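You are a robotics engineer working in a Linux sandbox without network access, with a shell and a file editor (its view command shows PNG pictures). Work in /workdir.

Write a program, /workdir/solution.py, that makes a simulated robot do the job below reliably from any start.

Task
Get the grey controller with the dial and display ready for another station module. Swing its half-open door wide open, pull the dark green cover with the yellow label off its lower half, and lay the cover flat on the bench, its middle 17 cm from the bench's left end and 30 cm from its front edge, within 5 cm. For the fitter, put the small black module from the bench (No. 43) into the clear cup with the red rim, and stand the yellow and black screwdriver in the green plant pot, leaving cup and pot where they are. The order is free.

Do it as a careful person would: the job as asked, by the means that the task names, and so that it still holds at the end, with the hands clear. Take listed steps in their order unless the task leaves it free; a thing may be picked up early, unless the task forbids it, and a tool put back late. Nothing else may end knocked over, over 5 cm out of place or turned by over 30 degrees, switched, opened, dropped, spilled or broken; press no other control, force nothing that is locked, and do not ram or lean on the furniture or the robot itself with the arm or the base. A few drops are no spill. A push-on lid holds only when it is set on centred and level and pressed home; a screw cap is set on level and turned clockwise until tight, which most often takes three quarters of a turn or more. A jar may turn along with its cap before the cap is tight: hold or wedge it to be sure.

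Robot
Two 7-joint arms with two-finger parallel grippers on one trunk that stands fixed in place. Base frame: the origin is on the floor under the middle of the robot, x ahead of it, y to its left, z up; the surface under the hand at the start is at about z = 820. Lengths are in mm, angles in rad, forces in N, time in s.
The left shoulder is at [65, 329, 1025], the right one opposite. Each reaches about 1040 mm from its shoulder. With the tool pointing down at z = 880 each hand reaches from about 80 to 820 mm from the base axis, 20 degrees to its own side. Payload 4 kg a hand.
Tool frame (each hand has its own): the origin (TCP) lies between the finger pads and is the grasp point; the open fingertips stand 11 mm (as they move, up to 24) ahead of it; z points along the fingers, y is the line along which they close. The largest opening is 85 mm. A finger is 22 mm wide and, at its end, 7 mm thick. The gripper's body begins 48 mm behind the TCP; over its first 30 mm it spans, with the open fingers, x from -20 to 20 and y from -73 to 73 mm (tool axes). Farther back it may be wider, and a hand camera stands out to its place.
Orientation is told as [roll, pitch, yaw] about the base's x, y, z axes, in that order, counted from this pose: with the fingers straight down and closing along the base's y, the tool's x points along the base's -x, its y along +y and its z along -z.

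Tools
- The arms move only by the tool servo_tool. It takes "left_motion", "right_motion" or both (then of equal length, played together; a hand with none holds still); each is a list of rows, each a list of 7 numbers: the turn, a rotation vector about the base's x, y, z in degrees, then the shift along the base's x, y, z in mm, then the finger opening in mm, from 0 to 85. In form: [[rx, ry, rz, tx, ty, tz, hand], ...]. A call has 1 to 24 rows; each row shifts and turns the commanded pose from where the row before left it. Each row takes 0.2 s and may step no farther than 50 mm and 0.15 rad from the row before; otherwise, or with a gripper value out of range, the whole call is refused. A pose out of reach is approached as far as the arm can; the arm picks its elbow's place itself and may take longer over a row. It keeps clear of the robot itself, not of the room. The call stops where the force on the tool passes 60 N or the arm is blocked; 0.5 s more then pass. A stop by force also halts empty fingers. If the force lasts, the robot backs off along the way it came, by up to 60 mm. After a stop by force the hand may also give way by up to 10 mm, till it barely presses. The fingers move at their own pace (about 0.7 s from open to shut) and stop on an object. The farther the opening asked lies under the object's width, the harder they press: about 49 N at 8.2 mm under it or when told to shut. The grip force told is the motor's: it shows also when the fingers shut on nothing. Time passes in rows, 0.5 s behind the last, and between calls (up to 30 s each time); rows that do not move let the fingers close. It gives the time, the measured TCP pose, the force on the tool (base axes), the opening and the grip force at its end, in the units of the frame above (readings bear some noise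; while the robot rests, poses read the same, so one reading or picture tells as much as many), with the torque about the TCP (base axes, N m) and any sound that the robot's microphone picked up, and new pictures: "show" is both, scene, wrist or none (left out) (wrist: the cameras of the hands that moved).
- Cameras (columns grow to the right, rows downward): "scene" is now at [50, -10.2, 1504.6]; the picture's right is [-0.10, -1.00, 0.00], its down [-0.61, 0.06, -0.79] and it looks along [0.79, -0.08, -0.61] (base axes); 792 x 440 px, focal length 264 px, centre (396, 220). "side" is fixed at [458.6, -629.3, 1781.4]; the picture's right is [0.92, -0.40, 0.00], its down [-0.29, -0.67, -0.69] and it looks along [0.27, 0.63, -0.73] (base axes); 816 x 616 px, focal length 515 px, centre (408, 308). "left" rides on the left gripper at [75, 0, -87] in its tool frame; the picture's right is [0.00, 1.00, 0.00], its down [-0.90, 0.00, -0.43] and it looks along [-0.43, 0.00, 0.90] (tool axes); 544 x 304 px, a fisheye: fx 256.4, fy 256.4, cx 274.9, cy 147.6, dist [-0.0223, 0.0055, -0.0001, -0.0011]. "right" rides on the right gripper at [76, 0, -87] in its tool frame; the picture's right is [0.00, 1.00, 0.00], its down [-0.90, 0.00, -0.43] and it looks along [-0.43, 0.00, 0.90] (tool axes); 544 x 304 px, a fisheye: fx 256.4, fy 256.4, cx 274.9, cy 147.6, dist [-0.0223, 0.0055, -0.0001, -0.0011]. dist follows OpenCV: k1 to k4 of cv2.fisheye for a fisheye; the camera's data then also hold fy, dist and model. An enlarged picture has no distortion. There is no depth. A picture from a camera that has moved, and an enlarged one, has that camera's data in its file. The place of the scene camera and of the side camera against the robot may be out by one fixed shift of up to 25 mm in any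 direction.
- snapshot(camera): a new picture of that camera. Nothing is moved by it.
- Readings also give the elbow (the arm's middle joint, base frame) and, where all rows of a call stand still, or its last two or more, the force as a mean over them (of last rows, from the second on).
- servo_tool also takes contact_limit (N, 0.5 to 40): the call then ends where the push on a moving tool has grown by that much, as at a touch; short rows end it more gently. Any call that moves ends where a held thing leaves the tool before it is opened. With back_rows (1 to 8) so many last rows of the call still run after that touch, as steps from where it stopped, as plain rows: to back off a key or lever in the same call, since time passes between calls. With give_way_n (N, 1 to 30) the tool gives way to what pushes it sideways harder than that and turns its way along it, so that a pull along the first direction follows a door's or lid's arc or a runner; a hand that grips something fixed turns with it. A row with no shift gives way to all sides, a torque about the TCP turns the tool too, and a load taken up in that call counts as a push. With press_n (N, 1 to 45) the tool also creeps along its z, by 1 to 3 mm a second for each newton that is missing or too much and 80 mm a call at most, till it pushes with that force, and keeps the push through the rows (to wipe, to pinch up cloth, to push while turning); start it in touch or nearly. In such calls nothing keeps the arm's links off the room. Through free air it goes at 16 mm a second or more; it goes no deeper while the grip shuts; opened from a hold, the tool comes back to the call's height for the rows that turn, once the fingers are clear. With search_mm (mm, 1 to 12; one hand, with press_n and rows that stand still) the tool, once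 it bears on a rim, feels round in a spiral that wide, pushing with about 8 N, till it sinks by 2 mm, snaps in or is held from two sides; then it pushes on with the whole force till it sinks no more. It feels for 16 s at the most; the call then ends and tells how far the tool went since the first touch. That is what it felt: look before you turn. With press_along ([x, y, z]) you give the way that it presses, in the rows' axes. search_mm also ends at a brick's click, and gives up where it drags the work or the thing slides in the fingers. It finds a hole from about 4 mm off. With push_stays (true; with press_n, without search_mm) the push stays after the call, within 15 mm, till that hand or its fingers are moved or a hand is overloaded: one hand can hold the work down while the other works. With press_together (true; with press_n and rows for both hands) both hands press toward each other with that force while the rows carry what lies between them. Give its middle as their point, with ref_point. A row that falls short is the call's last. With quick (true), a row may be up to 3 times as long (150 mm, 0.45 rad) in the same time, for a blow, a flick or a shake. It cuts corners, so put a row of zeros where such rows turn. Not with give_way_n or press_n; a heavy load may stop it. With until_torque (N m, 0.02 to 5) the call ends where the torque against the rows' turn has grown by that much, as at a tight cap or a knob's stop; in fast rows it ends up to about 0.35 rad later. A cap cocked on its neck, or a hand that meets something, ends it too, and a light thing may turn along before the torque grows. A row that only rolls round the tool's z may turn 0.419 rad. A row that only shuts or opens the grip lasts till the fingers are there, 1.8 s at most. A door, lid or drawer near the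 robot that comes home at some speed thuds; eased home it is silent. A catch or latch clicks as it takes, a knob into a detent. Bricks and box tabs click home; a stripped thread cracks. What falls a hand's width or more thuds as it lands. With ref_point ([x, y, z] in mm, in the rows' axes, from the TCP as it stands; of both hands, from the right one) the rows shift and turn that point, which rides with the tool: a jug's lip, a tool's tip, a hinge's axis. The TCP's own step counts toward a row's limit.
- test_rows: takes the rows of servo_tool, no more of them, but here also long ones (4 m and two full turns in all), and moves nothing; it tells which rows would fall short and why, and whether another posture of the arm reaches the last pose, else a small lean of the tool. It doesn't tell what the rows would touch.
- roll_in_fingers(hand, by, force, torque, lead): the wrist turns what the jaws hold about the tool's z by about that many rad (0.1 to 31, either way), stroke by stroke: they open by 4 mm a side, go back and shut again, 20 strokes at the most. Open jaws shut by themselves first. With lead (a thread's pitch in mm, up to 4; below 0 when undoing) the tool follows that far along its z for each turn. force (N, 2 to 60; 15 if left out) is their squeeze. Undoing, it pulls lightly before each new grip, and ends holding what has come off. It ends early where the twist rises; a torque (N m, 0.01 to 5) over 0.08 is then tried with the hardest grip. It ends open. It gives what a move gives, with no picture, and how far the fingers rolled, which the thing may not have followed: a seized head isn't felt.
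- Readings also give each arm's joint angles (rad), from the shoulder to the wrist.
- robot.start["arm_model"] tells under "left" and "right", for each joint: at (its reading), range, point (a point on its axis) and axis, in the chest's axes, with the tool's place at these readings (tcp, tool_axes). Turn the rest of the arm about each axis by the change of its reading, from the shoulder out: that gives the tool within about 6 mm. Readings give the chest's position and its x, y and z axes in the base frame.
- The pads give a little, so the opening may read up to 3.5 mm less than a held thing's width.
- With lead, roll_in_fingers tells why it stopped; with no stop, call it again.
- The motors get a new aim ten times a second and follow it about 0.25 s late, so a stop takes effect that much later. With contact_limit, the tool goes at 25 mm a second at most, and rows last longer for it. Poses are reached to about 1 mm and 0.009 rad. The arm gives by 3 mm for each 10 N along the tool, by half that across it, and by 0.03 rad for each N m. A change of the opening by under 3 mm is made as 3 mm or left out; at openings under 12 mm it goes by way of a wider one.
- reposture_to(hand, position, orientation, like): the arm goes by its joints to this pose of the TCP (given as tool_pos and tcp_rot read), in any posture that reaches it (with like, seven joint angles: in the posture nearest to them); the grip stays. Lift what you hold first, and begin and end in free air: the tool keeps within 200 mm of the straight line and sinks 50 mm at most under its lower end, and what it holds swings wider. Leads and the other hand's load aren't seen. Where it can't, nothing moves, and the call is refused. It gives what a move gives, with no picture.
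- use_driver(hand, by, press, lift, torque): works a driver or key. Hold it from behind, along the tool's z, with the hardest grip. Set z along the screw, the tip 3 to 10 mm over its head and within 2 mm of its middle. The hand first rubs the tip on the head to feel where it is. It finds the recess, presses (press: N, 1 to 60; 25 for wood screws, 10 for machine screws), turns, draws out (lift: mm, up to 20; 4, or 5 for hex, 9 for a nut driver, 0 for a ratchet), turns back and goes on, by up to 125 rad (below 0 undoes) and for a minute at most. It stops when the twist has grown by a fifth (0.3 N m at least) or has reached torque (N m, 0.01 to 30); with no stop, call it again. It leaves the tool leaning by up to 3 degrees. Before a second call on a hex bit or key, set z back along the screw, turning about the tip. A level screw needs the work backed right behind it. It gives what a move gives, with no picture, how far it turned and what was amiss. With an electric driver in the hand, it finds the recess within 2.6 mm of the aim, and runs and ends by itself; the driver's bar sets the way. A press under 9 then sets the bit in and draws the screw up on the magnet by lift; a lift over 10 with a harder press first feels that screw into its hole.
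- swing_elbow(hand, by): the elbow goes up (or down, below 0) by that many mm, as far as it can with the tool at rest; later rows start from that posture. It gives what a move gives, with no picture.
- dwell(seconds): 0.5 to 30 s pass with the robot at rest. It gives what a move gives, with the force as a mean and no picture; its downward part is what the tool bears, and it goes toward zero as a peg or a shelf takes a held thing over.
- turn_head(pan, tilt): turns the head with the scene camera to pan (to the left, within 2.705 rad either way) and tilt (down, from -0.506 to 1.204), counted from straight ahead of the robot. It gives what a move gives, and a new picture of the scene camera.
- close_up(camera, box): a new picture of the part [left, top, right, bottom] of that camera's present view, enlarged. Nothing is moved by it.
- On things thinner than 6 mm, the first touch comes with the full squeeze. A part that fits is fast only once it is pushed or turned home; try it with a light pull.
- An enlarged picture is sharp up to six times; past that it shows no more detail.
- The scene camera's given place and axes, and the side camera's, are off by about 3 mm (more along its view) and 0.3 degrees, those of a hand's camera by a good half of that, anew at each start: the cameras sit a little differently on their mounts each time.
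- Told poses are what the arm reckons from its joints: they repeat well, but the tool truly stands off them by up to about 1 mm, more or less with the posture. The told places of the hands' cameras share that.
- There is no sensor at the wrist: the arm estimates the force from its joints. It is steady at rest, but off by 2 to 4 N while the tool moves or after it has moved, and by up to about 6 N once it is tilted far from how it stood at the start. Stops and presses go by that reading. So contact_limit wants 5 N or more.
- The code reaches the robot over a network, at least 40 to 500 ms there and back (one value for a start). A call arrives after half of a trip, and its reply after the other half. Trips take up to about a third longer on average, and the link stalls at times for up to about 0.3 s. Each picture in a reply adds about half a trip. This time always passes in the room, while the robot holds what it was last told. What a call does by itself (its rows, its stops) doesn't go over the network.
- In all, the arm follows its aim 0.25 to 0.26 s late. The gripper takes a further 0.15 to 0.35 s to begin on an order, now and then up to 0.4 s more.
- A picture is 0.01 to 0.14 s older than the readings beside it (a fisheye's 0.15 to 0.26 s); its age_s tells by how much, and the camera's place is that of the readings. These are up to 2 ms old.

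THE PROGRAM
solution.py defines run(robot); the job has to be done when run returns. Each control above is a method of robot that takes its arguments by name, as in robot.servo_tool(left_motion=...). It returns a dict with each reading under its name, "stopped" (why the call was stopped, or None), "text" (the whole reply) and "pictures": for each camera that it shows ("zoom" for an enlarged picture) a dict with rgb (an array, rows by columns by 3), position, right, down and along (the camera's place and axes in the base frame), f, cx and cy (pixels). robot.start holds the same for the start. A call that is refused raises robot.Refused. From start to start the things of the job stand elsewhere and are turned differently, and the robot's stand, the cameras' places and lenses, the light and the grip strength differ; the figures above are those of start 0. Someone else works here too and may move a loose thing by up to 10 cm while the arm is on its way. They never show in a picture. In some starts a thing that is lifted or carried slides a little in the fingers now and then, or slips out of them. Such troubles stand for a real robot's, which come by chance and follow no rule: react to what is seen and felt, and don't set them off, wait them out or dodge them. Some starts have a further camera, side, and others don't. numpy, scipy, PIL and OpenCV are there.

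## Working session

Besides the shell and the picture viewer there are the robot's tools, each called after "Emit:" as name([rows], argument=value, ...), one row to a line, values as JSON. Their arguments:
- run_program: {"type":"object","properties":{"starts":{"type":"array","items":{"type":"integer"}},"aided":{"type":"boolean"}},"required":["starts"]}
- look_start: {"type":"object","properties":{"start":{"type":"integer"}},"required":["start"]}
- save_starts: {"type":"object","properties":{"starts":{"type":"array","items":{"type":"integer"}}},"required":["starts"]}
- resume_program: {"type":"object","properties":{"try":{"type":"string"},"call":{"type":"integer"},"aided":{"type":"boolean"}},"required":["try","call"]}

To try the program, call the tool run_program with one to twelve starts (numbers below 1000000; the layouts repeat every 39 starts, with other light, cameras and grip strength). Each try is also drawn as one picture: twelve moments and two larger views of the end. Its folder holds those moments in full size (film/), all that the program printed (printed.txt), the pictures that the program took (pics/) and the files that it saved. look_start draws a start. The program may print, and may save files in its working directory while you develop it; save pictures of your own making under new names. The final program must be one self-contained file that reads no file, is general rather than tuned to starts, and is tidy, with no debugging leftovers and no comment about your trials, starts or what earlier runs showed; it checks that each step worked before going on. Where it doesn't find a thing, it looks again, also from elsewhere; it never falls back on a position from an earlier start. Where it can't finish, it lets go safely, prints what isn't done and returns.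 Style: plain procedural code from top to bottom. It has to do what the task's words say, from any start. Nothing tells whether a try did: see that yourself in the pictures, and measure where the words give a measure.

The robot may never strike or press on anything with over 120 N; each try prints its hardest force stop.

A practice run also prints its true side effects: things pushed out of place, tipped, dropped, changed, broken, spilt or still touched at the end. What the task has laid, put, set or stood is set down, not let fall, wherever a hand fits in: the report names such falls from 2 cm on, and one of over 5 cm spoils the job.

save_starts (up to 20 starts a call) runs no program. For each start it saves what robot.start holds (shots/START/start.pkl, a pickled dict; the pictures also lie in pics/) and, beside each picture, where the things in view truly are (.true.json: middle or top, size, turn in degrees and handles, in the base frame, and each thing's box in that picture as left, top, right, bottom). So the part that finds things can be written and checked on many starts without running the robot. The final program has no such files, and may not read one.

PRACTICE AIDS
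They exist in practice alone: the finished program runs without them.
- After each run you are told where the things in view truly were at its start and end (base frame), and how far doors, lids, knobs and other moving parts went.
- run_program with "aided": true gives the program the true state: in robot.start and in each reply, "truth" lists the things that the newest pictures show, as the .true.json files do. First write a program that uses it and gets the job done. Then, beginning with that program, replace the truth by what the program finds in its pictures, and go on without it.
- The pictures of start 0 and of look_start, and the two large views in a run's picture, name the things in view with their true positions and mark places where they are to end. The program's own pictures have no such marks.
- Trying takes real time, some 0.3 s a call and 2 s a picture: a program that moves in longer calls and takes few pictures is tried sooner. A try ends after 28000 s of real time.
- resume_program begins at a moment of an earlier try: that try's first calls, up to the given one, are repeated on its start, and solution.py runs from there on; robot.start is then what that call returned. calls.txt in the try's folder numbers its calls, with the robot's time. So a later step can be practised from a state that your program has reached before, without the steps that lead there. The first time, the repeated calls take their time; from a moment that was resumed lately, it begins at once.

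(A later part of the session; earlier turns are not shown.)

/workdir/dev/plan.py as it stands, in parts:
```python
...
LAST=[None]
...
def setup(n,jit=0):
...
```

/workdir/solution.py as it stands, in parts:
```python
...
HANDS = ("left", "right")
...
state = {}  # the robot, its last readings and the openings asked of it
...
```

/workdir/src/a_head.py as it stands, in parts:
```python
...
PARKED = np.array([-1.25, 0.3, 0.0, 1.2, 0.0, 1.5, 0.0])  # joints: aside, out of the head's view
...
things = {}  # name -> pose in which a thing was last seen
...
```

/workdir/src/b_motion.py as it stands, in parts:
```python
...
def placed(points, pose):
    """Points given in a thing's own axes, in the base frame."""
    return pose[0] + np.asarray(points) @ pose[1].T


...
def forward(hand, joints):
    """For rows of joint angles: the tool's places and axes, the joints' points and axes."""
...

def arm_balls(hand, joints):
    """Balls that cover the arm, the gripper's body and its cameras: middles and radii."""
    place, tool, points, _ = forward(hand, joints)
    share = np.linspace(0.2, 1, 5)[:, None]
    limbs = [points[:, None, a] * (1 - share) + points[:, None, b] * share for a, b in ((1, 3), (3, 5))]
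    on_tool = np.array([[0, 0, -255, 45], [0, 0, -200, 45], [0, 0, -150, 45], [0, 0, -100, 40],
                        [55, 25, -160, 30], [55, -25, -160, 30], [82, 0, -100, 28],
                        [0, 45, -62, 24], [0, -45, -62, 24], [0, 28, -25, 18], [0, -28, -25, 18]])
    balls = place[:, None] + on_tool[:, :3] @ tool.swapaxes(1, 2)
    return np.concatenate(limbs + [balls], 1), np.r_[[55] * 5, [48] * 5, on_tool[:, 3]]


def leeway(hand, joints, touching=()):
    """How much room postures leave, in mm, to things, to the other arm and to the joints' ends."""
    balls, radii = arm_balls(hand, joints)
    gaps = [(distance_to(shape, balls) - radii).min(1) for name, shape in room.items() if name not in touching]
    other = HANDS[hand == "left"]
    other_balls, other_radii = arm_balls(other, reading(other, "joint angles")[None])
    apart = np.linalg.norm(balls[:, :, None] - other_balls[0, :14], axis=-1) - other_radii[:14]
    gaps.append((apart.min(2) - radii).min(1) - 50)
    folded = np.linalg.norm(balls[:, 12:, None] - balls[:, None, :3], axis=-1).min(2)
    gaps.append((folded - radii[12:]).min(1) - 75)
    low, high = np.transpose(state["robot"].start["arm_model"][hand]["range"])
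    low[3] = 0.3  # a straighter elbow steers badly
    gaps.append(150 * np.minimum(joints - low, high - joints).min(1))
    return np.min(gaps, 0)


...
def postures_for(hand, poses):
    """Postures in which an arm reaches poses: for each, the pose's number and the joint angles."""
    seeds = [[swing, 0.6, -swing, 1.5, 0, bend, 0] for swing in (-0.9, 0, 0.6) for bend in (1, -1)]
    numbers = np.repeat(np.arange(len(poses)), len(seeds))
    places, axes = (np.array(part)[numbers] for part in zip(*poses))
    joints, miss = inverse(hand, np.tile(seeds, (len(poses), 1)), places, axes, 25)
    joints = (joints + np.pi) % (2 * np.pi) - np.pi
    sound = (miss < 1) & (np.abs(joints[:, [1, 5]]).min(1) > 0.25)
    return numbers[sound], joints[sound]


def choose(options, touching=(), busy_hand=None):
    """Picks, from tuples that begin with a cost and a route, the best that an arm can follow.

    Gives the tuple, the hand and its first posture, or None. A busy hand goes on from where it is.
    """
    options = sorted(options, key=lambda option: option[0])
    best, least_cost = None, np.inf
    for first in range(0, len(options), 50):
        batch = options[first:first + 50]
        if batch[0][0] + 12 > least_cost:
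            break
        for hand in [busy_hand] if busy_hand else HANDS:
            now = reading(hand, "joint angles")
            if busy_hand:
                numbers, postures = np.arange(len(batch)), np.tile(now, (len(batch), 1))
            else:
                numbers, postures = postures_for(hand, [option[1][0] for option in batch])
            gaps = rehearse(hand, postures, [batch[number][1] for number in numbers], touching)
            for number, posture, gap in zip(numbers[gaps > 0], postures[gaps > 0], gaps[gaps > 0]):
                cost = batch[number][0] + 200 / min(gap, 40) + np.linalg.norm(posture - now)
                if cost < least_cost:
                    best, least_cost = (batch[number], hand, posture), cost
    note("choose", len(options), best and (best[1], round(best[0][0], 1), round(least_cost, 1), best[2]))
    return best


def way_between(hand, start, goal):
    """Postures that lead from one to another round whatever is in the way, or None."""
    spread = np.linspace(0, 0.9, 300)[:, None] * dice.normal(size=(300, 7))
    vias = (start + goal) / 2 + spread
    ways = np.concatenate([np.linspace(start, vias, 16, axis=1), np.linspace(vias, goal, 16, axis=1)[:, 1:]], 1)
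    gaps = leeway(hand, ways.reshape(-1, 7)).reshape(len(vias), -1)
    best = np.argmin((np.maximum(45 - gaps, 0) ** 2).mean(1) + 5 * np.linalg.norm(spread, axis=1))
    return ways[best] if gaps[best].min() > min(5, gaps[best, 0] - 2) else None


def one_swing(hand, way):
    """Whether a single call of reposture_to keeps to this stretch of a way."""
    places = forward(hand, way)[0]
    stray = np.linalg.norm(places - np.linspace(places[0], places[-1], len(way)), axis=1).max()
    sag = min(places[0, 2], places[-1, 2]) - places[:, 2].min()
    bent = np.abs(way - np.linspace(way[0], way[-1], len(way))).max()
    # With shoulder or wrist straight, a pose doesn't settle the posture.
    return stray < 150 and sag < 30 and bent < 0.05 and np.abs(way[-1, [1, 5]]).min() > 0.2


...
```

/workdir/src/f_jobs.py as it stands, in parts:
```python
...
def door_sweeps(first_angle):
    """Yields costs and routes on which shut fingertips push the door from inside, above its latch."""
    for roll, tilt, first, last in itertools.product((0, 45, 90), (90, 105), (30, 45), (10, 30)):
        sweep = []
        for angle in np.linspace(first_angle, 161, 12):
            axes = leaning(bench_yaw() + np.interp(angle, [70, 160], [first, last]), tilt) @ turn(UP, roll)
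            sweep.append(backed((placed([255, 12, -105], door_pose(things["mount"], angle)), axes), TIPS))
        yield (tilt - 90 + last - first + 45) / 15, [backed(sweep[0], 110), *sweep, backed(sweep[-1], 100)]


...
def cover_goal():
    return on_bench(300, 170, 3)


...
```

```bash
cd /workdir/dev; cat > v3.py <<'E'
from plan import *
np.set_printoptions(precision=2)
for n in (0,1,5,18):
    setup(n); O=list(door_sweeps(63)); P=list(itertools.product((0, 45, 90), (90, 105), (30, 45), (10, 30)))
    res=[]
    for o,p in zip(O,P):
        c=choose([o],['door'])
        if c: res.append((LAST[0][2][2]-o[0],p,c[1],c[2]))
    print(n); [print('  ',round(r[0],1),*r[1:]) for r in sorted(res,key=lambda r:r[0])[:7]]
    c=choose(O,['door']); print(' chosen',c[2]); w=way_between(c[1],PARKED,c[2]); print(w[15],forward(c[1],w)[0][::5].round().tolist())
E
python3 v3.py
```

```text
0
   9.4 (0, 105, 30, 30) left [ 1.03  1.01 -0.16  0.68 -1.18 -1.69  1.48]
   9.4 (0, 105, 30, 10) left [ 1.03  1.01 -0.16  0.68 -1.18 -1.69  1.48]
   11.2 (45, 105, 30, 10) left [ 0.9   1.08 -0.69  0.67 -0.72 -1.84  2.37]
   11.3 (45, 105, 30, 30) left [ 0.9   1.08 -0.69  0.67 -0.72 -1.84  2.37]
   35.7 (90, 105, 30, 10) left [ 1.16  1.    0.27  0.7   1.61  1.54 -0.12]
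   35.8 (90, 105, 30, 30) left [ 1.16  1.    0.27  0.7   1.61  1.54 -0.12]
 chosen [ 1.03  1.01 -0.16  0.68 -1.18 -1.69  1.48]
[ 0.85  0.35  0.06  0.99 -0.81 -0.41  1.1 ] [[213.0, 786.0, 1143.0], [661.0, 635.0, 1263.0], [805.0, 202.0, 1471.0], [610.0, -123.0, 1641.0], [650.0, -140.0, 1571.0], [664.0, -134.0, 1448.0], [631.0, -110.0, 1294.0]]
1
   14.1 (0, 90, 30, 30) left [ 1.11  0.71 -0.26  0.94 -1.42 -1.84  1.51]
   14.1 (0, 90, 30, 10) left [ 1.11  0.71 -0.26  0.94 -1.42 -1.84  1.51]
   14.5 (0, 105, 30, 10) left [ 1.07  0.77 -0.24  1.2  -1.23 -1.91  1.26]
   14.6 (0, 105, 30, 30) left [ 1.07  0.77 -0.24  1.2  -1.23 -1.91  1.26]
   19.1 (0, 105, 45, 30) left [ 1.13  1.09 -0.09  0.49 -1.21 -1.95  1.66]
   19.1 (0, 105, 45, 10) left [ 1.13  1.09 -0.09  0.49 -1.21 -1.95  1.66]
   30.5 (45, 105, 30, 30) left [ 1.16  0.76 -0.07  1.2  -1.34 -1.83  2.02]
 chosen [ 1.11  0.71 -0.26  0.94 -1.42 -1.84  1.51]
[-0.01  0.15 -1.02  1.26 -0.4  -0.13  0.53] [[213.0, 787.0, 1143.0], [605.0, 611.0, 1244.0], [711.0, 179.0, 1428.0], [465.0, -148.0, 1617.0], [584.0, -93.0, 1625.0], [632.0, -67.0, 1487.0], [527.0, -62.0, 1328.0]]
5
   10.7 (0, 90, 30, 30) left [ 1.03  0.59 -0.3   1.16 -1.45 -1.83  1.41]
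   10.7 (0, 90, 30, 10) left [ 1.03  0.59 -0.3   1.16 -1.45 -1.83  1.41]
   11.8 (0, 105, 30, 10) left [ 1.07  0.66 -0.16  1.4  -1.31 -1.86  1.14]
   11.9 (0, 105, 30, 30) left [ 1.07  0.66 -0.16  1.4  -1.31 -1.86  1.14]
   12.8 (45, 105, 30, 30) left [ 1.1   0.66 -0.11  1.4  -1.34 -1.84  1.92]
   12.8 (45, 105, 30, 10) left [ 1.1   0.66 -0.11  1.4  -1.34 -1.84  1.92]
   14.6 (45, 90, 30, 30) left [ 1.1   0.57 -0.16  1.17 -1.52 -1.77  2.19]
 chosen [ 1.03  0.59 -0.3   1.16 -1.45 -1.83  1.41]
[ 0.45  0.14 -0.51  1.12 -0.67 -0.47  0.64] [[213.0, 787.0, 1143.0], [643.0, 615.0, 1293.0], [730.0, 188.0, 1538.0], [496.0, -57.0, 1730.0], [574.0, -39.0, 1636.0], [594.0, -29.0, 1481.0], [527.0, -12.0, 1328.0]]
18
   7.7 (90, 90, 30, 30) left [ 0.9   0.31 -0.07  1.57  1.62  1.49 -0.31]
   7.7 (90, 90, 45, 30) left [ 0.97  0.58  0.06  1.14  1.52  1.7  -0.15]
   7.9 (45, 90, 30, 30) left [ 0.9   0.31 -0.07  1.57  1.62  1.49 -1.1 ]
   7.9 (45, 90, 45, 30) left [ 1.    0.58  0.11  1.14  1.49  1.68 -0.94]
   7.9 (90, 105, 45, 30) left [ 1.01  0.67  0.17  1.38  1.67  1.72 -0.44]
   8.0 (90, 105, 30, 30) left [ 0.96  0.44  0.07  1.79  1.84  1.6  -0.67]
   8.1 (45, 105, 45, 30) left [ 1.03  0.67  0.21  1.38  1.66  1.7  -1.23]
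 chosen [ 0.97  0.58  0.06  1.14  1.52  1.7  -0.15]
[ 0.62 -0.74  0.11  0.69  0.85  1.45 -0.13] [[213.0, 787.0, 1143.0], [346.0, 662.0, 1388.0], [275.0, 526.0, 1601.0], [122.0, 617.0, 1680.0], [371.0, 454.0, 1623.0], [527.0, 279.0, 1496.0], [599.0, 110.0, 1328.0]]
```

```bash
cd /workdir; python3 - <<'E'
p='src/f_jobs.py'; s=open(p).read()
s=s.replace("itertools.product((0, 45, 90), (90, 105), (30, 45), (10, 30))","itertools.product((45, 90), (75, 90, 105), (10, 20, 30), (10, 30))")
s=s.replace("yield (tilt - 90 + last - first + 45) / 15,","yield (abs(tilt - 90) + last - first + 30) / 10 + (90 - roll) / 15,")
open(p,'w').write(s)
p='src/b_motion.py'; s=open(p).read()
s=s.replace('''                cost = batch[number][0] + 200 / min(gap, 40) + np.linalg.norm(posture - now)
''','''                flips = np.sum((posture * now)[[1, 5]] < 0)
                cost = batch[number][0] + 200 / min(gap, 40) + np.linalg.norm(posture - now) + 10 * flips
''')
open(p,'w').write(s)
E
cd dev; sed -i 's/(0, 45, 90), (90, 105), (30, 45), (10, 30)/(45, 90), (75, 90, 105), (10, 20, 30), (10, 30)/; s/\[:7\]/[:4]/' v3.py; echo "print(np.array(state['robot'].start['arm_model']['left']['range']).T)" >> v3.py; python3 v3.py;  export OMP_NUM_THREADS=1; (python3 -W ignore plan.py 100 "range(0,20)" > /tmp/p1.txt 2>&1 & python3 -W ignore plan.py 100 "range(20,39)" > /tmp/p2.txt 2>&1; wait); cat /tmp/p1.txt /tmp/p2.txt
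```

```text
0
   7.6 (90, 75, 10, 10) left [ 0.98  0.53 -0.12  0.87  1.31  1.32  0.26]
   7.7 (45, 75, 10, 10) left [ 1.02  0.52 -0.04  0.87  1.26  1.29 -0.52]
   8.2 (90, 90, 10, 10) left [ 1.07  0.51 -0.    1.26  1.64  1.25 -0.21]
   8.2 (90, 90, 10, 30) left [ 1.07  0.51 -0.    1.26  1.64  1.25 -0.21]
 chosen [ 1.07  0.51 -0.    1.26  1.64  1.25 -0.21]
[ 0.17 -0.03 -0.1   1.71  0.87  1.66 -0.24] [[213.0, 786.0, 1143.0], [296.0, 667.0, 1145.0], [335.0, 571.0, 1172.0], [364.0, 489.0, 1219.0], [522.0, 382.0, 1263.0], [619.0, 185.0, 1302.0], [611.0, -68.0, 1328.0]]
1
   9.9 (90, 90, 20, 10) left [ 0.96  0.54 -0.48  1.28  1.77  1.77 -0.2 ]
   9.9 (90, 90, 20, 30) left [ 0.96  0.54 -0.48  1.28  1.77  1.77 -0.2 ]
   13.1 (90, 75, 30, 10) left [ 1.08  0.78 -0.5   0.46  1.78  1.91  0.31]
   13.1 (90, 75, 30, 30) left [ 1.08  0.78 -0.5   0.46  1.78  1.91  0.31]
 chosen [ 0.96  0.54 -0.48  1.28  1.77  1.77 -0.2 ]
[ 0.13 -0.15 -0.88  0.56  1.91  1.17  1.03] [[213.0, 787.0, 1143.0], [403.0, 737.0, 1371.0], [457.0, 513.0, 1675.0], [227.0, 366.0, 1900.0], [455.0, 239.0, 1742.0], [546.0, 80.0, 1532.0], [517.0, -41.0, 1328.0]]
5
   7.6 (90, 75, 10, 10) left [ 0.34  0.35 -1.16  1.36  1.63  1.65  0.04]
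   7.6 (90, 75, 10, 30) left [ 0.34  0.35 -1.16  1.36  1.63  1.65  0.04]
   8.4 (90, 75, 20, 10) left [ 0.7   0.46 -0.84  1.12  1.67  1.81  0.06]
   8.4 (90, 75, 20, 30) left [ 0.7   0.46 -0.84  1.12  1.67  1.81  0.06]
 chosen [ 0.7   0.46 -0.84  1.12  1.67  1.81  0.06]
[-0.39 -0.41 -0.52  1.12  1.26  1.53  0.33] [[213.0, 787.0, 1143.0], [273.0, 727.0, 1286.0], [293.0, 627.0, 1462.0], [217.0, 492.0, 1634.0], [404.0, 417.0, 1571.0], [520.0, 238.0, 1479.0], [522.0, 11.0, 1363.0]]
18
   7.5 (45, 75, 30, 10) left [ 0.42  0.36 -0.77  1.23  1.57  1.67 -0.74]
   7.5 (45, 75, 30, 30) left [ 0.42  0.36 -0.77  1.23  1.57  1.67 -0.74]
   7.5 (90, 75, 30, 10) left [ 0.79  0.28 -0.17  1.25  1.35  1.49  0.07]
   7.5 (90, 75, 30, 30) left [ 0.79  0.28 -0.17  1.25  1.35  1.49  0.07]
 chosen [ 0.79  0.28 -0.17  1.25  1.35  1.49  0.07]
[-0.2  -0.2  -0.19  1.2   0.71  1.45  0.1 ] [[213.0, 787.0, 1143.0], [311.0, 718.0, 1230.0], [376.0, 625.0, 1329.0], [393.0, 520.0, 1435.0], [489.0, 446.0, 1408.0], [561.0, 316.0, 1385.0], [581.0, 140.0, 1363.0]]
[[-3.05 -2.2  -3.05  0.03 -3.05 -2.04 -3.05]
 [ 3.05  2.2   3.05  2.53  3.05  2.04  3.05]]
0  [590.  20.] door l 3/11 n13 0s | mod r 30/37 n2 4s | sd r 2/12 n2 0s | cov r 0/12 n2 1s
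1  [490.  70.] door l 2/12 n4 0s | mod l 10/17 n2 2s | sd r 4/21 n2 2s | cov r 0/10 n2 1s
2  [490. 120.] door l 4/12 n13 0s | mod r 0/7 n2 1s | sd r 3/12 n2 1s | cov r 12/20 n2 1s
3  [540. 170.] door l 2/10 n2 0s | mod l 0/7 n2 1s | sd r 1/9 n2 1s | cov l 0/9 n2 1s
4  [540. 120.] door l 2/10 n12 0s | mod NONE 3s | sd r 4/24 n2 1s | cov l 0/9 n2 1s
5  [490. 120.] door l 4/12 n3 0s | mod l 0/7 n2 1s | sd r 1/10 n2 1s | cov l 2/11 n2 1s
6  [490. 170.] door l 2/10 n14 0s | mod NONE 4s | sd l 1/9 n2 1s | cov l 2/11 n2 1s
7  [490. 120.] door l 4/12 n13 0s | mod l 0/7 n2 1s | sd r 3/16 n2 1s | cov l 2/11 n2 1s
8  [490. 120.] door l 4/12 n3 0s | mod l 3/10 n2 1s | sd l 1/9 n2 1s | cov l 2/11 n2 1s
9  [540. 170.] door l 2/10 n13 0s | mod r 0/10 n2 1s | sd r 2/14 n2 0s | cov l 0/9 n2 1s
10  [490. 120.] door l 4/12 n3 0s | mod r 13/23 n2 2s | sd r 1/10 n2 1s | cov l 2/11 n2 1s
11  [490. 120.] door l 4/12 n2 0s | mod l 0/7 n2 1s | sd r 3/12 n2 1s | cov r 4/16 n2 1s
12  [490. 120.] door l 4/12 n2 0s | mod r 3/10 n2 1s | sd l 2/13 n2 0s | cov l 2/11 n8 1s
13  [540. 170.] door l 2/10 n5 0s | mod NONE 3s | sd r 2/12 n2 1s | cov l 0/9 n2 1s
14  [540. 170.] door l 2/10 n11 0s | mod l 3/10 n2 1s | sd r 1/9 n2 1s | cov l 0/9 n2 1s
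15  [490.  70.] door l 2/12 n2 0s | mod r 0/7 n2 1s | sd r 1/10 n2 1s | cov r 0/10 n2 1s
16  [490. 120.] door l 4/12 n2 0s | mod l 20/26 n2 2s | sd NONE 1s | cov l 2/11 n13 1s
17  [490. 170.] door l 2/10 n14 0s | mod r 13/20 n2 2s | sd r 5/22 n2 2s | cov l 2/11 n2 1s
18  [540. 270.] door l 2/10 n2 0s | mod l 13/32 n1 2s | sd l 1/10 n1 0s | cov l 0/9 n2 1s
19  [490. 120.] door l 4/12 n9 0s | mod NONE 5s | sd r 1/10 n2 1s | cov l 2/11 n2 1s
20  [490. 120.] door l 4/12 n4 0s | mod l 3/10 n2 1s | sd r 3/12 n1 0s | cov l 2/11 n2 1s
21  [490.  70.] door l 2/11 n4 0s | mod r 0/16 n2 1s | sd r 3/15 n2 1s | cov r 0/10 n2 1s
22  [490. 120.] door l 4/12 n13 0s | mod NONE 5s | sd r 3/11 n1 1s | cov l 2/11 n2 1s
23  [490.  70.] door l 2/12 n2 0s | mod r 7/15 n2 1s | sd r 1/11 n2 1s | cov r 0/10 n2 1s
24  [540. 170.] door l 2/10 n2 0s | mod NONE 2s | sd r 2/12 n2 1s | cov l 0/9 n2 1s
25  [590. 220.] door l 2/10 n13 0s | mod l 3/12 n1 0s | sd l 1/9 n1 1s | cov l 0/9 n2 0s
26  [490. 120.] door l 4/12 n14 0s | mod l 3/18 n8 1s | sd r 1/9 n2 1s | cov l 2/11 n2 1s
27  [540. 170.] door l 2/10 n12 0s | mod NONE 3s | sd l 1/10 n2 1s | cov l 0/9 n2 1s
28  [490. 120.] door l 4/12 n13 0s | mod r 0/11 n2 1s | sd r 1/10 n2 1s | cov l 2/11 n2 1s
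29  [490. 220.] door l 2/10 n12 0s | mod l 0/7 n2 0s | sd NONE 1s | cov l 2/11 n2 1s
30  [490. 170.] door l 2/10 n3 0s | mod NONE 4s | sd l 2/12 n2 1s | cov l 2/11 n4 1s
31  [540. 170.] door l 2/10 n12 0s | mod r 3/10 n2 1s | sd r 1/12 n1 0s | cov l 0/9 n2 1s
32  [540. 120.] door l 2/10 n3 0s | mod r 0/7 n2 1s | sd r 2/12 n2 0s | cov l 0/9 n2 1s
33  [490.  70.] door l 2/12 n3 0s | mod r 3/10 n2 1s | sd l 3/36 n2 2s | cov r 0/10 n2 1s
34  [490. 120.] door l 4/12 n11 0s | mod r 3/10 n2 1s | sd l 1/9 n2 1s | cov l 2/11 n2 1s
35  [590. 120.] door l 2/10 n13 0s | mod l 27/92 n2 1s | sd l 2/13 n1 0s | cov l 0/10 n2 1s
36  [490. 170.] door l 2/10 n12 0s | mod l 3/10 n2 1s | sd r 2/12 n2 1s | cov l 2/11 n2 1s
37  [540. 170.] door l 2/10 n3 0s | mod r 7/14 n2 1s | sd r 2/12 n2 0s | cov l 0/9 n2 1s
38  [490. 170.] door l 2/10 n3 0s | mod l 0/7 n2 1s | sd r 3/14 n1 0s | cov l 2/11 n10 1s
```

```bash
cd /workdir; python3 - <<'E'
p='src/b_motion.py'; s=open(p).read()
s=s.replace('''    best = np.argmin((np.maximum(45 - gaps, 0) ** 2).mean(1) + 5 * np.linalg.norm(spread, axis=1))
''','''    trouble = np.maximum(45 - gaps, 0) ** 2 + 100 * ~settled(ways)
    best = np.argmin(trouble.mean(1) + 5 * np.linalg.norm(spread, axis=1))
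''')
s=s.replace('''    # With shoulder or wrist straight, a pose doesn't settle the posture.
    return stray < 150 and sag < 30 and bent < 0.05 and np.abs(way[-1, [1, 5]]).min() > 0.2
''','''    return stray < 150 and sag < 30 and bent < 0.05 and settled(way[-1])
''')
s=s.replace('''(miss < 1) & (np.abs(joints[:, [1, 5]]).min(1) > 0.25)''','''(miss < 1) & settled(joints)''')
s=s.replace('''def arm_balls(''','''def settled(joints):
    """Whether shoulder and wrist are bent enough for the tool's pose to settle these postures."""
    return np.abs(joints[..., [1, 5]]).min(-1) > 0.2


def arm_balls(''')
s=s.replace('''    other = HANDS[hand == "left"]
''','''    gaps.append((np.minimum(balls - [-400, -950, 0], [1300, 950, 1850] - balls).min(2) - radii).min(1))
    other = HANDS[hand == "left"]
''')
open(p,'w').write(s)
E
cat > dev/log2.py <<'E'


# ---- dev logging
import time as _time
np.set_printoptions(precision=2,suppress=True,linewidth=200,legacy='1.25')
_call=call; _T={}; _N={'cup':'catch cup','pot':'plastic plant pot','module':'station module','screwdriver':'flat screwdriver','cover':'terminal cover'}
def call(name,**a):
    try: r=_call(name,**a)
    except Exception as e:
        state['n']=state.get('n',0)+1; print('  !!',name,e); raise
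    state['n']=state.get('n',0)+1
    for t in r.get('truth') or []:
        if t['name'] in _N.values() and t['centre'][1]>-440 or t['name'] in('plastic plant pot','flat screwdriver','controller door'):
            o=_T.get(t['name']); _T[t['name']]=t
            if o is None or np.abs(np.subtract(o['centre'],t['centre'])).max()>2: print('  T',t['name'],t['centre'],t.get('yaw'),t.get('tilt'),t.get('now',''))
    h=a.get('hand') or ('left' if 'left_motion' in a else 'right' if 'right_motion' in a else None)
    if h: print(f"  [{state['n']}] {r['time_s']} {name[:5]} {h[0]} p{r[h+'_tool_pos']} w{r[h+'_width']} g{r[h+'_finger_force']} F{r[h+'_ft_force']}",('dq %.2f'%np.abs(np.array(a['like'])-r[h+'_joint angles']).max()) if 'like' in a else '',r['stopped'] or '',[l for l in r['text'].split('\n') if not l.startswith(('left_','right_','chest','head','time','left joints','right joints','stopped'))] or '')
    else: print(f"  [{state['n']}] {name} {a.get('camera','')}")
    return r
def note(*a): print('  .',*a)
_remember=remember
def remember(name,pose):
    _remember(name,pose); t=_T.get(_N[name]); c=placed({'cup':[0,0,47.5],'pot':[0,0,60],'module':[0,0,0],'screwdriver':[0,0,59],'cover':[0,0,6]}[name],pose)
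    print('  SEEN',name,c.round(1),'' if t is None else f"ERR {(c-t['centre']).round(1)}")
def _wrap(f):
    def g():
        print('==',f.__name__); r=f(); print('==',f.__name__,'->',r,round(_time.process_time())); return r
    return g
STEPS={k:tuple(map(_wrap,v)) for k,v in STEPS.items()}
_gb=get_bearings
def get_bearings():
    r=_gb(); print('== bearings',r,'goal',things['bench'] and cover_goal(),'mount',things['mount'] and things['mount'][0],'shift',state['head shift'],state.get('door angle')); return r
E
cat > build.sh <<'E'
#!/bin/bash
cd /workdir
if [ "$1" = final ]; then cat src/*.py | grep -v '^ *note(' > solution.py; else cat src/*.py dev/log2.py $2 > solution.py; fi
python3 -m py_compile solution.py && wc -l solution.py
E
chmod +x build.sh; ./build.sh dev; cd dev;  export OMP_NUM_THREADS=1; (python3 -W ignore plan.py 0 "range(0,10)" > /tmp/p1.txt 2>&1 & python3 -W ignore plan.py 0 "range(24,32)" > /tmp/p2.txt 2>&1; wait); cat /tmp/p1.txt /tmp/p2.txt
```

```text
1185 solution.py
0  [590.  20.] door l 3/11 n2 0s | mod r 7/15 n2 0s | sd r 1/9 n2 1s | cov r 0/12 n2 1s
1  [490.  70.] door l 2/12 n4 0s | mod l 0/7 n2 1s | sd l 2/13 n2 0s | cov r 3/12 n2 1s
2  [490. 120.] door l 4/12 n3 0s | mod l 0/7 n2 1s | sd r 1/9 n2 1s | cov l 2/11 n2 1s
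3  [540. 170.] door l 2/10 n2 0s | mod l 0/7 n2 1s | sd r 1/10 n2 1s | cov l 0/9 n2 1s
4  [540. 120.] door l 2/10 n4 0s | mod r 10/19 n2 1s | sd l 1/13 n2 1s | cov l 0/9 n2 1s
5  [490. 120.] door l 4/12 n3 0s | mod l 0/7 n2 1s | sd r 1/10 n2 1s | cov l 3/12 n2 1s
6  [490. 170.] door l 2/10 n7 0s | mod l 3/12 n2 1s | sd r 2/18 n2 1s | cov l 2/11 n2 1s
7  [490. 120.] door l 4/12 n11 0s | mod l 0/7 n2 1s | sd r 2/12 n2 1s | cov l 2/11 n2 1s
8  [490. 120.] door l 4/12 n4 0s | mod l 0/7 n2 1s | sd l 1/9 n2 1s | cov l 2/11 n2 1s
9  [540. 170.] door l 2/10 n3 0s | mod l 13/21 n2 2s | sd r 1/10 n2 1s | cov l 0/9 n2 1s
24  [540. 170.] door l 2/10 n2 0s | mod l 13/21 n2 2s | sd l 2/11 n2 1s | cov l 0/9 n2 1s
25  [590. 220.] door l 2/10 n2 0s | mod l 0/7 n2 0s | sd l 1/11 n2 1s | cov l 0/9 n2 1s
26  [490. 120.] door l 4/12 n3 0s | mod l 0/7 n2 1s | sd r 1/9 n2 1s | cov l 2/11 n2 1s
27  [540. 170.] door l 2/10 n2 1s | mod r 40/48 n2 4s | sd l 2/12 n2 1s | cov l 0/9 n2 1s
28  [490. 120.] door l 4/12 n3 0s | mod r 0/7 n2 1s | sd r 1/10 n2 1s | cov l 2/11 n3 1s
29  [490. 220.] door l 2/10 n4 0s | mod l 0/7 n2 0s | sd l 1/9 n2 1s | cov l 0/9 n2 1s
30  [490. 170.] door l 2/10 n7 0s | mod r 7/14 n2 1s | sd l 1/10 n2 1s | cov l 2/11 n2 1s
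31  [540. 170.] door l 2/10 n4 0s | mod l 13/32 n2 2s | sd r 1/8 n1 1s | cov l 0/9 n2 1s
```

Emit:
run_program(starts=[2], aided=true)

```text
start 2: the program ran to its end; ended at 404 s after 188 calls; force stops 0; side effects: flat screwdriver is still touched; picture: runs/009_start2/film.png
truly, at the start (base frame, mm): controller door middle [725.0, 149.0, 1277.0], turned to 80.0 degrees (shut 0.0, open 165.0); terminal cover middle [874.0, -30.0, 1224.0], turned -90.0 degrees; bench top top [565.0, -480.0, 820.0], turned -90.0 degrees; station module middle [613.0, 75.0, 837.0], turned -82.0 degrees; catch cup middle [489.0, -86.0, 868.0], turned 157.0 degrees; flat screwdriver middle [289.0, -230.0, 835.0], turned -90.0 degrees; plastic plant pot middle [602.0, -465.0, 880.0], turned -78.0 degrees; door latch middle [603.0, 134.0, 1258.0], turned to 0.0 degrees (shut 90.0, open 0.0); block battery middle [616.0, -249.0, 828.0], turned -70.0 degrees; sponge middle [330.0, -600.0, 836.0]
truly, at the end (base frame, mm): controller door middle [839.0, 307.0, 1277.0], turned to 160.4 degrees (shut 0.0, open 165.0); terminal cover middle [488.0, 114.0, 829.0], turned -90.0 degrees; bench top top [565.0, -480.0, 820.0], turned -90.0 degrees; station module middle [515.0, -71.0, 835.0], turned 92.0 degrees; catch cup middle [510.0, -73.0, 868.0], turned 162.0 degrees; flat screwdriver middle [114.0, -131.0, 748.0], turned -85.0 degrees; plastic plant pot middle [602.0, -465.0, 880.0], turned -78.0 degrees; insulating tape middle [300.0, -800.0, 829.0], turned -90.0 degrees; sponge middle [330.0, -600.0, 836.0]; cross screwdriver middle [270.0, -1050.0, 835.0], turned -90.0 degrees; barbed elbow middle [487.0, -902.0, 831.0], turned -90.0 degrees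; pipe offcut middle [500.0, -760.0, 828.0], turned -60.0 degrees; barbed tee middle [487.0, -968.0, 831.0], turned -90.0 degrees
truly, parts that move: controller door turns from 0 (shut) to 165 (open) degrees: 80 at the start, 80 to 160.4 on the way, 160.4 at the end; door latch turns from 90 (shut) to 0 (open) degrees: 0 at the start, 0 to 0 on the way, 0 at the end; minus button slides from 0 (shut) to 2 (open) mm: -0 at the start, -0 to -0 on the way, -0 at the end; plus button slides from 0 (shut) to 2 (open) mm: -0 at the start, -0 to -0 on the way, -0 at the end; program slider slides from 0 (shut) to 20 (open) mm: 0 at the start, 0 to 0 on the way, 0 at the end; next button slides from 0 (shut) to 2 (open) mm: -0 at the start, -0 to -0 on the way, -0 at the end; controller start button slides from 0 (shut) to 2 (open) mm: -0 at the start, -0 to -0 on the way, -0 at the end; controller dial turns from 0 (shut) to 315 (open) degrees: 0 at the start, 0 to 0 on the way, 0 at the end
.02,  1.48,  2.07,  0.91,  0.86]))
  [165] 349.7 servo l p[212.8, 786.9, 1142.5] w30.0 g0.1 F[0.9, 2.2, -0.7]   
  [166] 354.6 repos l p[670.9, 428.2, 1254.3] w30.0 g0.1 F[-0.7, 2.9, 1.3] dq 0.02  
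  [167] 357.9 repos l p[743.1, -29.1, 1199.7] w30.0 g0.1 F[1.6, 3.7, 1.6] dq 0.01  
  [168] snapshot left
  [169] close_up left
  SEEN cover [ 873.9  -29.8 1225.5] ERR [-0.1  0.2  1.5]
  [170] 360.0 servo l p[795.1, -28.7, 1200.8] w30.0 g0.1 F[-0.7, 4.7, 1.4]   
  [171] 361.1 servo l p[826.8, -29.4, 1201.7] w30.0 g0.0 F[0.5, 6.1, 1.3]   
  [172] 363.7 servo l p[855.8, -29.3, 1201.2] w30.0 g0.0 F[-0.9, 3.1, 1.3]  stopped in row 9 (left hand): the force on the tool changed by as much as was asked; the commanded pose now lies on the row's line, as far along as the tool got 
  [173] 364.6 servo l p[854.3, -30.1, 1200.3] w30.0 g0.1 F[0.3, 4.6, 1.8]   
  [174] 366.4 servo l p[854.4, -28.0, 1200.4] w5.5 g45.9 F[0.0, 4.6, 0.5]   
  T terminal cover [844.0, -35.0, 1224.0] -89.0 90 
  [175] 369.2 servo l p[824.5, -32.3, 1200.3] w5.5 g46.3 F[2.7, 4.7, -1.1]   ['heard: pop']
  T terminal cover [734.0, -32.0, 1223.0] -90.0 90 
  [176] 371.1 servo l p[714.5, -29.9, 1199.5] w5.5 g46.6 F[3.3, 2.6, 1.4]   
  . choose 169 ('left', 0.0, 5.6, array([ 0.8 ,  0.6 , -0.  ,  1.56,  2.07,  0.96,  0.83]))
  T terminal cover [486.0, 115.0, 1056.0] -90.0 5 
  [177] 376.4 servo l p[463.2, 117.5, 1078.4] w5.5 g46.0 F[-1.0, 0.8, 0.2]   
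  T terminal cover [487.0, 115.0, 874.0] -90.0 5 
  [178] 379.1 servo l p[464.3, 117.6, 896.5] w5.5 g45.7 F[-0.6, 1.5, 1.1]   
  T terminal cover [488.0, 114.0, 830.0] -90.0 2 
  [179] 382.4 servo l p[465.0, 116.7, 850.6] w5.5 g46.0 F[-2.9, 0.4, 6.5]   
  [180] 384.1 servo l p[465.1, 116.7, 850.6] w12.0 g0.1 F[-1.5, -0.6, 0.0]   
  [181] 385.6 servo l p[465.0, 116.7, 850.5] w30.0 g0.1 F[-1.5, -0.6, 0.0]   
  [182] 389.7 servo l p[464.0, 118.4, 1076.2] w30.0 g0.0 F[-1.6, 1.3, -2.6]   
== lay_cover -> None 34
== cover_is_laid
  [183] 397.8 repos l p[263.8, 764.9, 1137.3] w30.0 g0.0 F[0.3, 1.6, 0.4] dq 0.05  
  [184] 399.9 repos l p[213.9, 786.5, 1142.8] w30.0 g0.1 F[0.1, 2.5, 0.9] dq 0.03  
  [185] turn_head 
  [186] close_up scene
  [187] turn_head 
  [188] close_up scene
  . cup 0.7596185
  SEEN cup [508.  -73.  867.5] ERR [-2.   0.  -0.5]
  . pot [0.92]
  SEEN pot [ 602.3 -465.1  880. ] ERR [ 0.3 -0.1  0. ]
  SEEN cover [487.9 114.4 829. ] ERR [-0.1  0.4  0. ]
== cover_is_laid -> True 35
Not done: put the module into the cup; stand the screwdriver in the pot
```

```bash
cd /workdir; cat > lg.sh <<'E'
#!/bin/bash
# lg.sh RUN from to
sed -e 's/: the force on the tool changed.*got/ TOUCH/' -e 's/array(//g' -e 's/, */,/g' -e 's/  */ /g' -e 's/ g0\.[0-9]//' /workdir/runs/$1/printed.txt | grep -v -e turn_head -e '^ \. cup' -e '^ \. pot' | awk -v a="${2:-0}" -v b="${3:-9999}" '{ if (match($0,/^ \[[0-9]+\]/)) n=substr($0,3,RLENGTH-3)+0; if (n>=a && n<=b) print substr($0,1,230) }'
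E
chmod +x lg.sh; grep -n "==" runs/009_start2/printed.txt | head -3; ./lg.sh 009_start2 16 62
```

```text
59:== bearings True goal [489. 118. 823.] mount [ 878.74  -28.65 1224.09] shift [-17.25   4.46   3.43] 80.0
66:== door_is_open
70:== door_is_open -> False 4
 [16] 40.9 repos l p[424.4,-125.2,1691.7] w85.2 F[0.2,-0.7,-4.2] dq 0.11 
 [17] 42.1 repos l p[326.1,-160.2,1739.7] w85.2 F[0.1,1.4,-0.2] dq 0.05 
 [18] 43.3 repos l p[222.7,-172.6,1785.9] w85.2 F[-1.6,2.9,-2.7] dq 0.09 
 T station module [903.0,-4.0,1251.0] -90.0 90 
 T station module [903.0,22.0,1251.0] -90.0 90 
 [19] 49.3 repos l p[697.3,-103.2,1250.7] w85.2 F[0.9,3.4,2.7] dq 0.02 
 !! reposture_to it found no way there; nothing moved
 T station module [613.0,75.0,837.0] -82.0 10 
 T station module [903.0,-4.0,1251.0] -90.0 90 
 T station module [903.0,22.0,1251.0] -90.0 90 
 [21] 51.0 repos l p[700.2,-76.8,1228.5] w85.2 F[0.4,4.5,0.4] dq 0.07 
 !! reposture_to it found no way there; nothing moved
 T station module [613.0,75.0,837.0] -82.0 10 
 T station module [903.0,-4.0,1251.0] -90.0 90 
 T station module [903.0,22.0,1251.0] -90.0 90 
 [23] 52.5 repos l p[691.1,-71.9,1223.6] w85.2 F[2.8,5.1,2.2] dq 0.07 
 T station module [613.0,75.0,837.0] -82.0 10 
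 T station module [903.0,-4.0,1251.0] -90.0 90 
 T station module [903.0,22.0,1251.0] -90.0 90 
 [24] 53.8 repos l p[675.9,-73.4,1220.9] w85.2 F[2.2,3.9,0.3] dq 0.07 
 T station module [613.0,75.0,837.0] -82.0 10 
 T station module [903.0,-4.0,1251.0] -90.0 90 
 T station module [903.0,22.0,1251.0] -90.0 90 
 [25] snapshot left
 T station module [613.0,75.0,837.0] -82.0 10 
 [26] close_up left
 [27] 60.1 repos l p[360.2,0.1,1120.1] w85.2 F[2.0,2.0,-0.3] dq 0.07 
 [28] 64.1 repos l p[370.8,666.1,1109.9] w85.2 F[-0.2,0.4,-0.8] dq 0.04 
 [29] 65.8 repos l p[212.6,786.8,1143.1] w85.2 F[0.9,1.4,-0.3] dq 0.02 
 . bench [211.21 109.33]
== bearings True goal [489. 118. 823.] mount [ 878.74 -28.65 1224.09] shift [-17.25 4.46 3.43] 80.0
 [32] close_up scene
 SEEN cup [487. -86. 867.5] ERR [-2. 0. -0.5]
 SEEN pot [ 602.5 -465.6 880. ] ERR [ 0.5 -0.6 0. ]
== door_is_open
 [34] close_up scene
 . door 80.0
== door_is_open -> False 4
== open_door
 . choose 36 ('left',3.5,12.0,[ 0.69,0.46,-0.85,1.13,1.67,1.81,0.06]))
 [35] 74.8 servo l p[212.9,786.7,1142.7] w0.0 g38.6 F[0.1,1.5,1.2] 
 [36] 79.2 repos l p[365.1,224.0,870.9] w0.0 g38.5 F[-1.1,1.8,-1.0] dq 0.03 
 [37] 80.7 repos l p[293.0,159.0,849.3] w0.0 g38.1 F[0.1,2.0,-0.1] dq 0.04 
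 [38] 84.6 repos l p[520.3,11.8,1363.8] w0.0 g38.7 F[1.4,4.4,-0.4] dq 0.03 
 T station module [903.0,22.0,1251.0] -90.0 90 
 T station module [903.0,-4.0,1251.0] -90.0 90 
 [39] 86.7 servo l p[620.3,48.7,1335.3] w0.0 g38.5 F[0.7,3.0,-0.5] 
 T controller door [750.0,244.0,1277.0] None None 117.8
 T station module [613.0,75.0,837.0] -82.0 10 
 T station module [903.0,22.0,1251.0] -90.0 90 
 [40] 92.3 servo l p[629.4,280.5,1335.5] w0.0 g38.4 F[0.0,3.6,0.2] 
 T controller door [839.0,307.0,1277.0] None None 160.3
 T station module [613.0,75.0,837.0] -82.0 10 
 T station module [903.0,22.0,1251.0] -90.0 90 
 [41] 97.0 servo l p[780.9,401.8,1336.5] w0.0 g39.4 F[0.3,2.3,-0.2] 
 T station module [613.0,75.0,837.0] -82.0 10 
 [42] 98.9 servo l p[685.3,386.6,1360.9] w0.0 g38.4 F[3.1,2.7,-1.9] 
== open_door -> None 5
== door_is_open
 [43] 103.1 repos l p[461.3,619.9,821.6] w0.0 g38.0 F[-1.3,-0.5,0.6] dq 0.02 
 [44] 105.7 repos l p[213.0,786.1,1142.9] w0.0 g38.6 F[-0.4,2.2,-0.8] dq 0.01 
 [46] close_up scene
 . door 160.5
== door_is_open -> True 6
== module_is_in_cup
 [48] close_up scene
 SEEN cup [487. -86. 867.5] ERR [-2. 0. -0.5]
 SEEN pot [ 602.2 -465.2 880. ] ERR [ 0.2 -0.2 0. ]
 . module [ 286.97 -171.11 831. ] [(519,[0.81])),(789,[0.98])),(756,[ 0.98,-0.42]))] 0.56
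 . module [611.95 74.66 837. ] [(307,[0.74])),(308,[0.74])),(363,[0.7 ,0.85]))] -0.0
 [49] close_up scene
 . module [ 287.36 -177.08 831. ] [(23310,[0.82])),(34658,[0.98])),(33018,[ 0.97,-0.4 ]))] 0.5
 [50] close_up scene
 . module [611.57 74.45 837. ] [(9430,[0.77])),(9588,[0.79])),(11013,[0.76,0.71]))] 0.0
 SEEN module [611.6 74.5 837. ] ERR [-1.4 -0.5 0. ]
== module_is_in_cup -> False 7
== put_module_in_cup
 . choose 360 ('left',0.0,6.8,[ 0.26,0.65,-0.47,1.23,0.43,1.21,0.67]))
 [51] 113.7 servo l p[213.5,786.1,1142.5] w22.1 F[-0.4,2.2,-0.8] 
 [52] 118.5 repos l p[617.7,202.1,999.9] w22.1 F[-1.0,3.0,0.6] dq 0.00 
 [53] 120.7 repos l p[584.5,71.6,979.3] w22.1 F[-0.6,1.8,-0.3] dq 0.01 
 [54] snapshot left
 [55] close_up left
 . module [611.91 74.5 837. ] [(7565,[0.42])),(13288,[0.59])),(16765,[0.59,0.82]))] -0.01
 SEEN module [611.9 74.5 837. ] ERR [-1.1 -0.5 0. ]
 [56] 123.6 servo l p[593.2,70.8,930.0] w22.1 F[-0.9,3.8,0.7] 
 [57] 124.8 servo l p[598.4,71.4,900.8] w22.1 F[1.0,2.1,0.8] 
 [58] 127.1 servo l p[603.8,73.1,871.4] w22.1 F[0.6,-0.4,1.7] 
 [59] 128.8 servo l p[604.0,73.6,871.7] w4.3 g44.4 F[-0.5,1.6,0.9] 
 T station module [612.0,74.0,857.0] -81.0 9 
 [60] 130.3 servo l p[603.6,73.5,891.4] w4.3 g44.8 F[0.2,1.0,-0.7] 
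 T station module [612.0,74.0,986.0] -81.0 9 
 [61] 132.4 servo l p[603.6,73.4,1020.6] w4.3 g44.2 F[0.4,0.5,-1.1] 
 . choose 36 ('left',0.0,5.0,[ 0.27,0.68,-0.46,1.05,0.41,1.36,0.72]))
 T station module [495.0,-83.0,854.0] 175.0 36 
 T catch cup [492.0,-82.0,868.0] 157.0 1 
 [62] 138.0 servo l p[486.3,-85.8,1015.9] w0.0 g38.2 F[-1.2,2.9,-0.1] ['heard: thud']
== put_module_in_cup -> None 8
== module_is_in_cup
 T station module [515.0,-71.0,835.0] 92.0 90 
 T catch cup [510.0,-73.0,868.0] 162.0 0 
```

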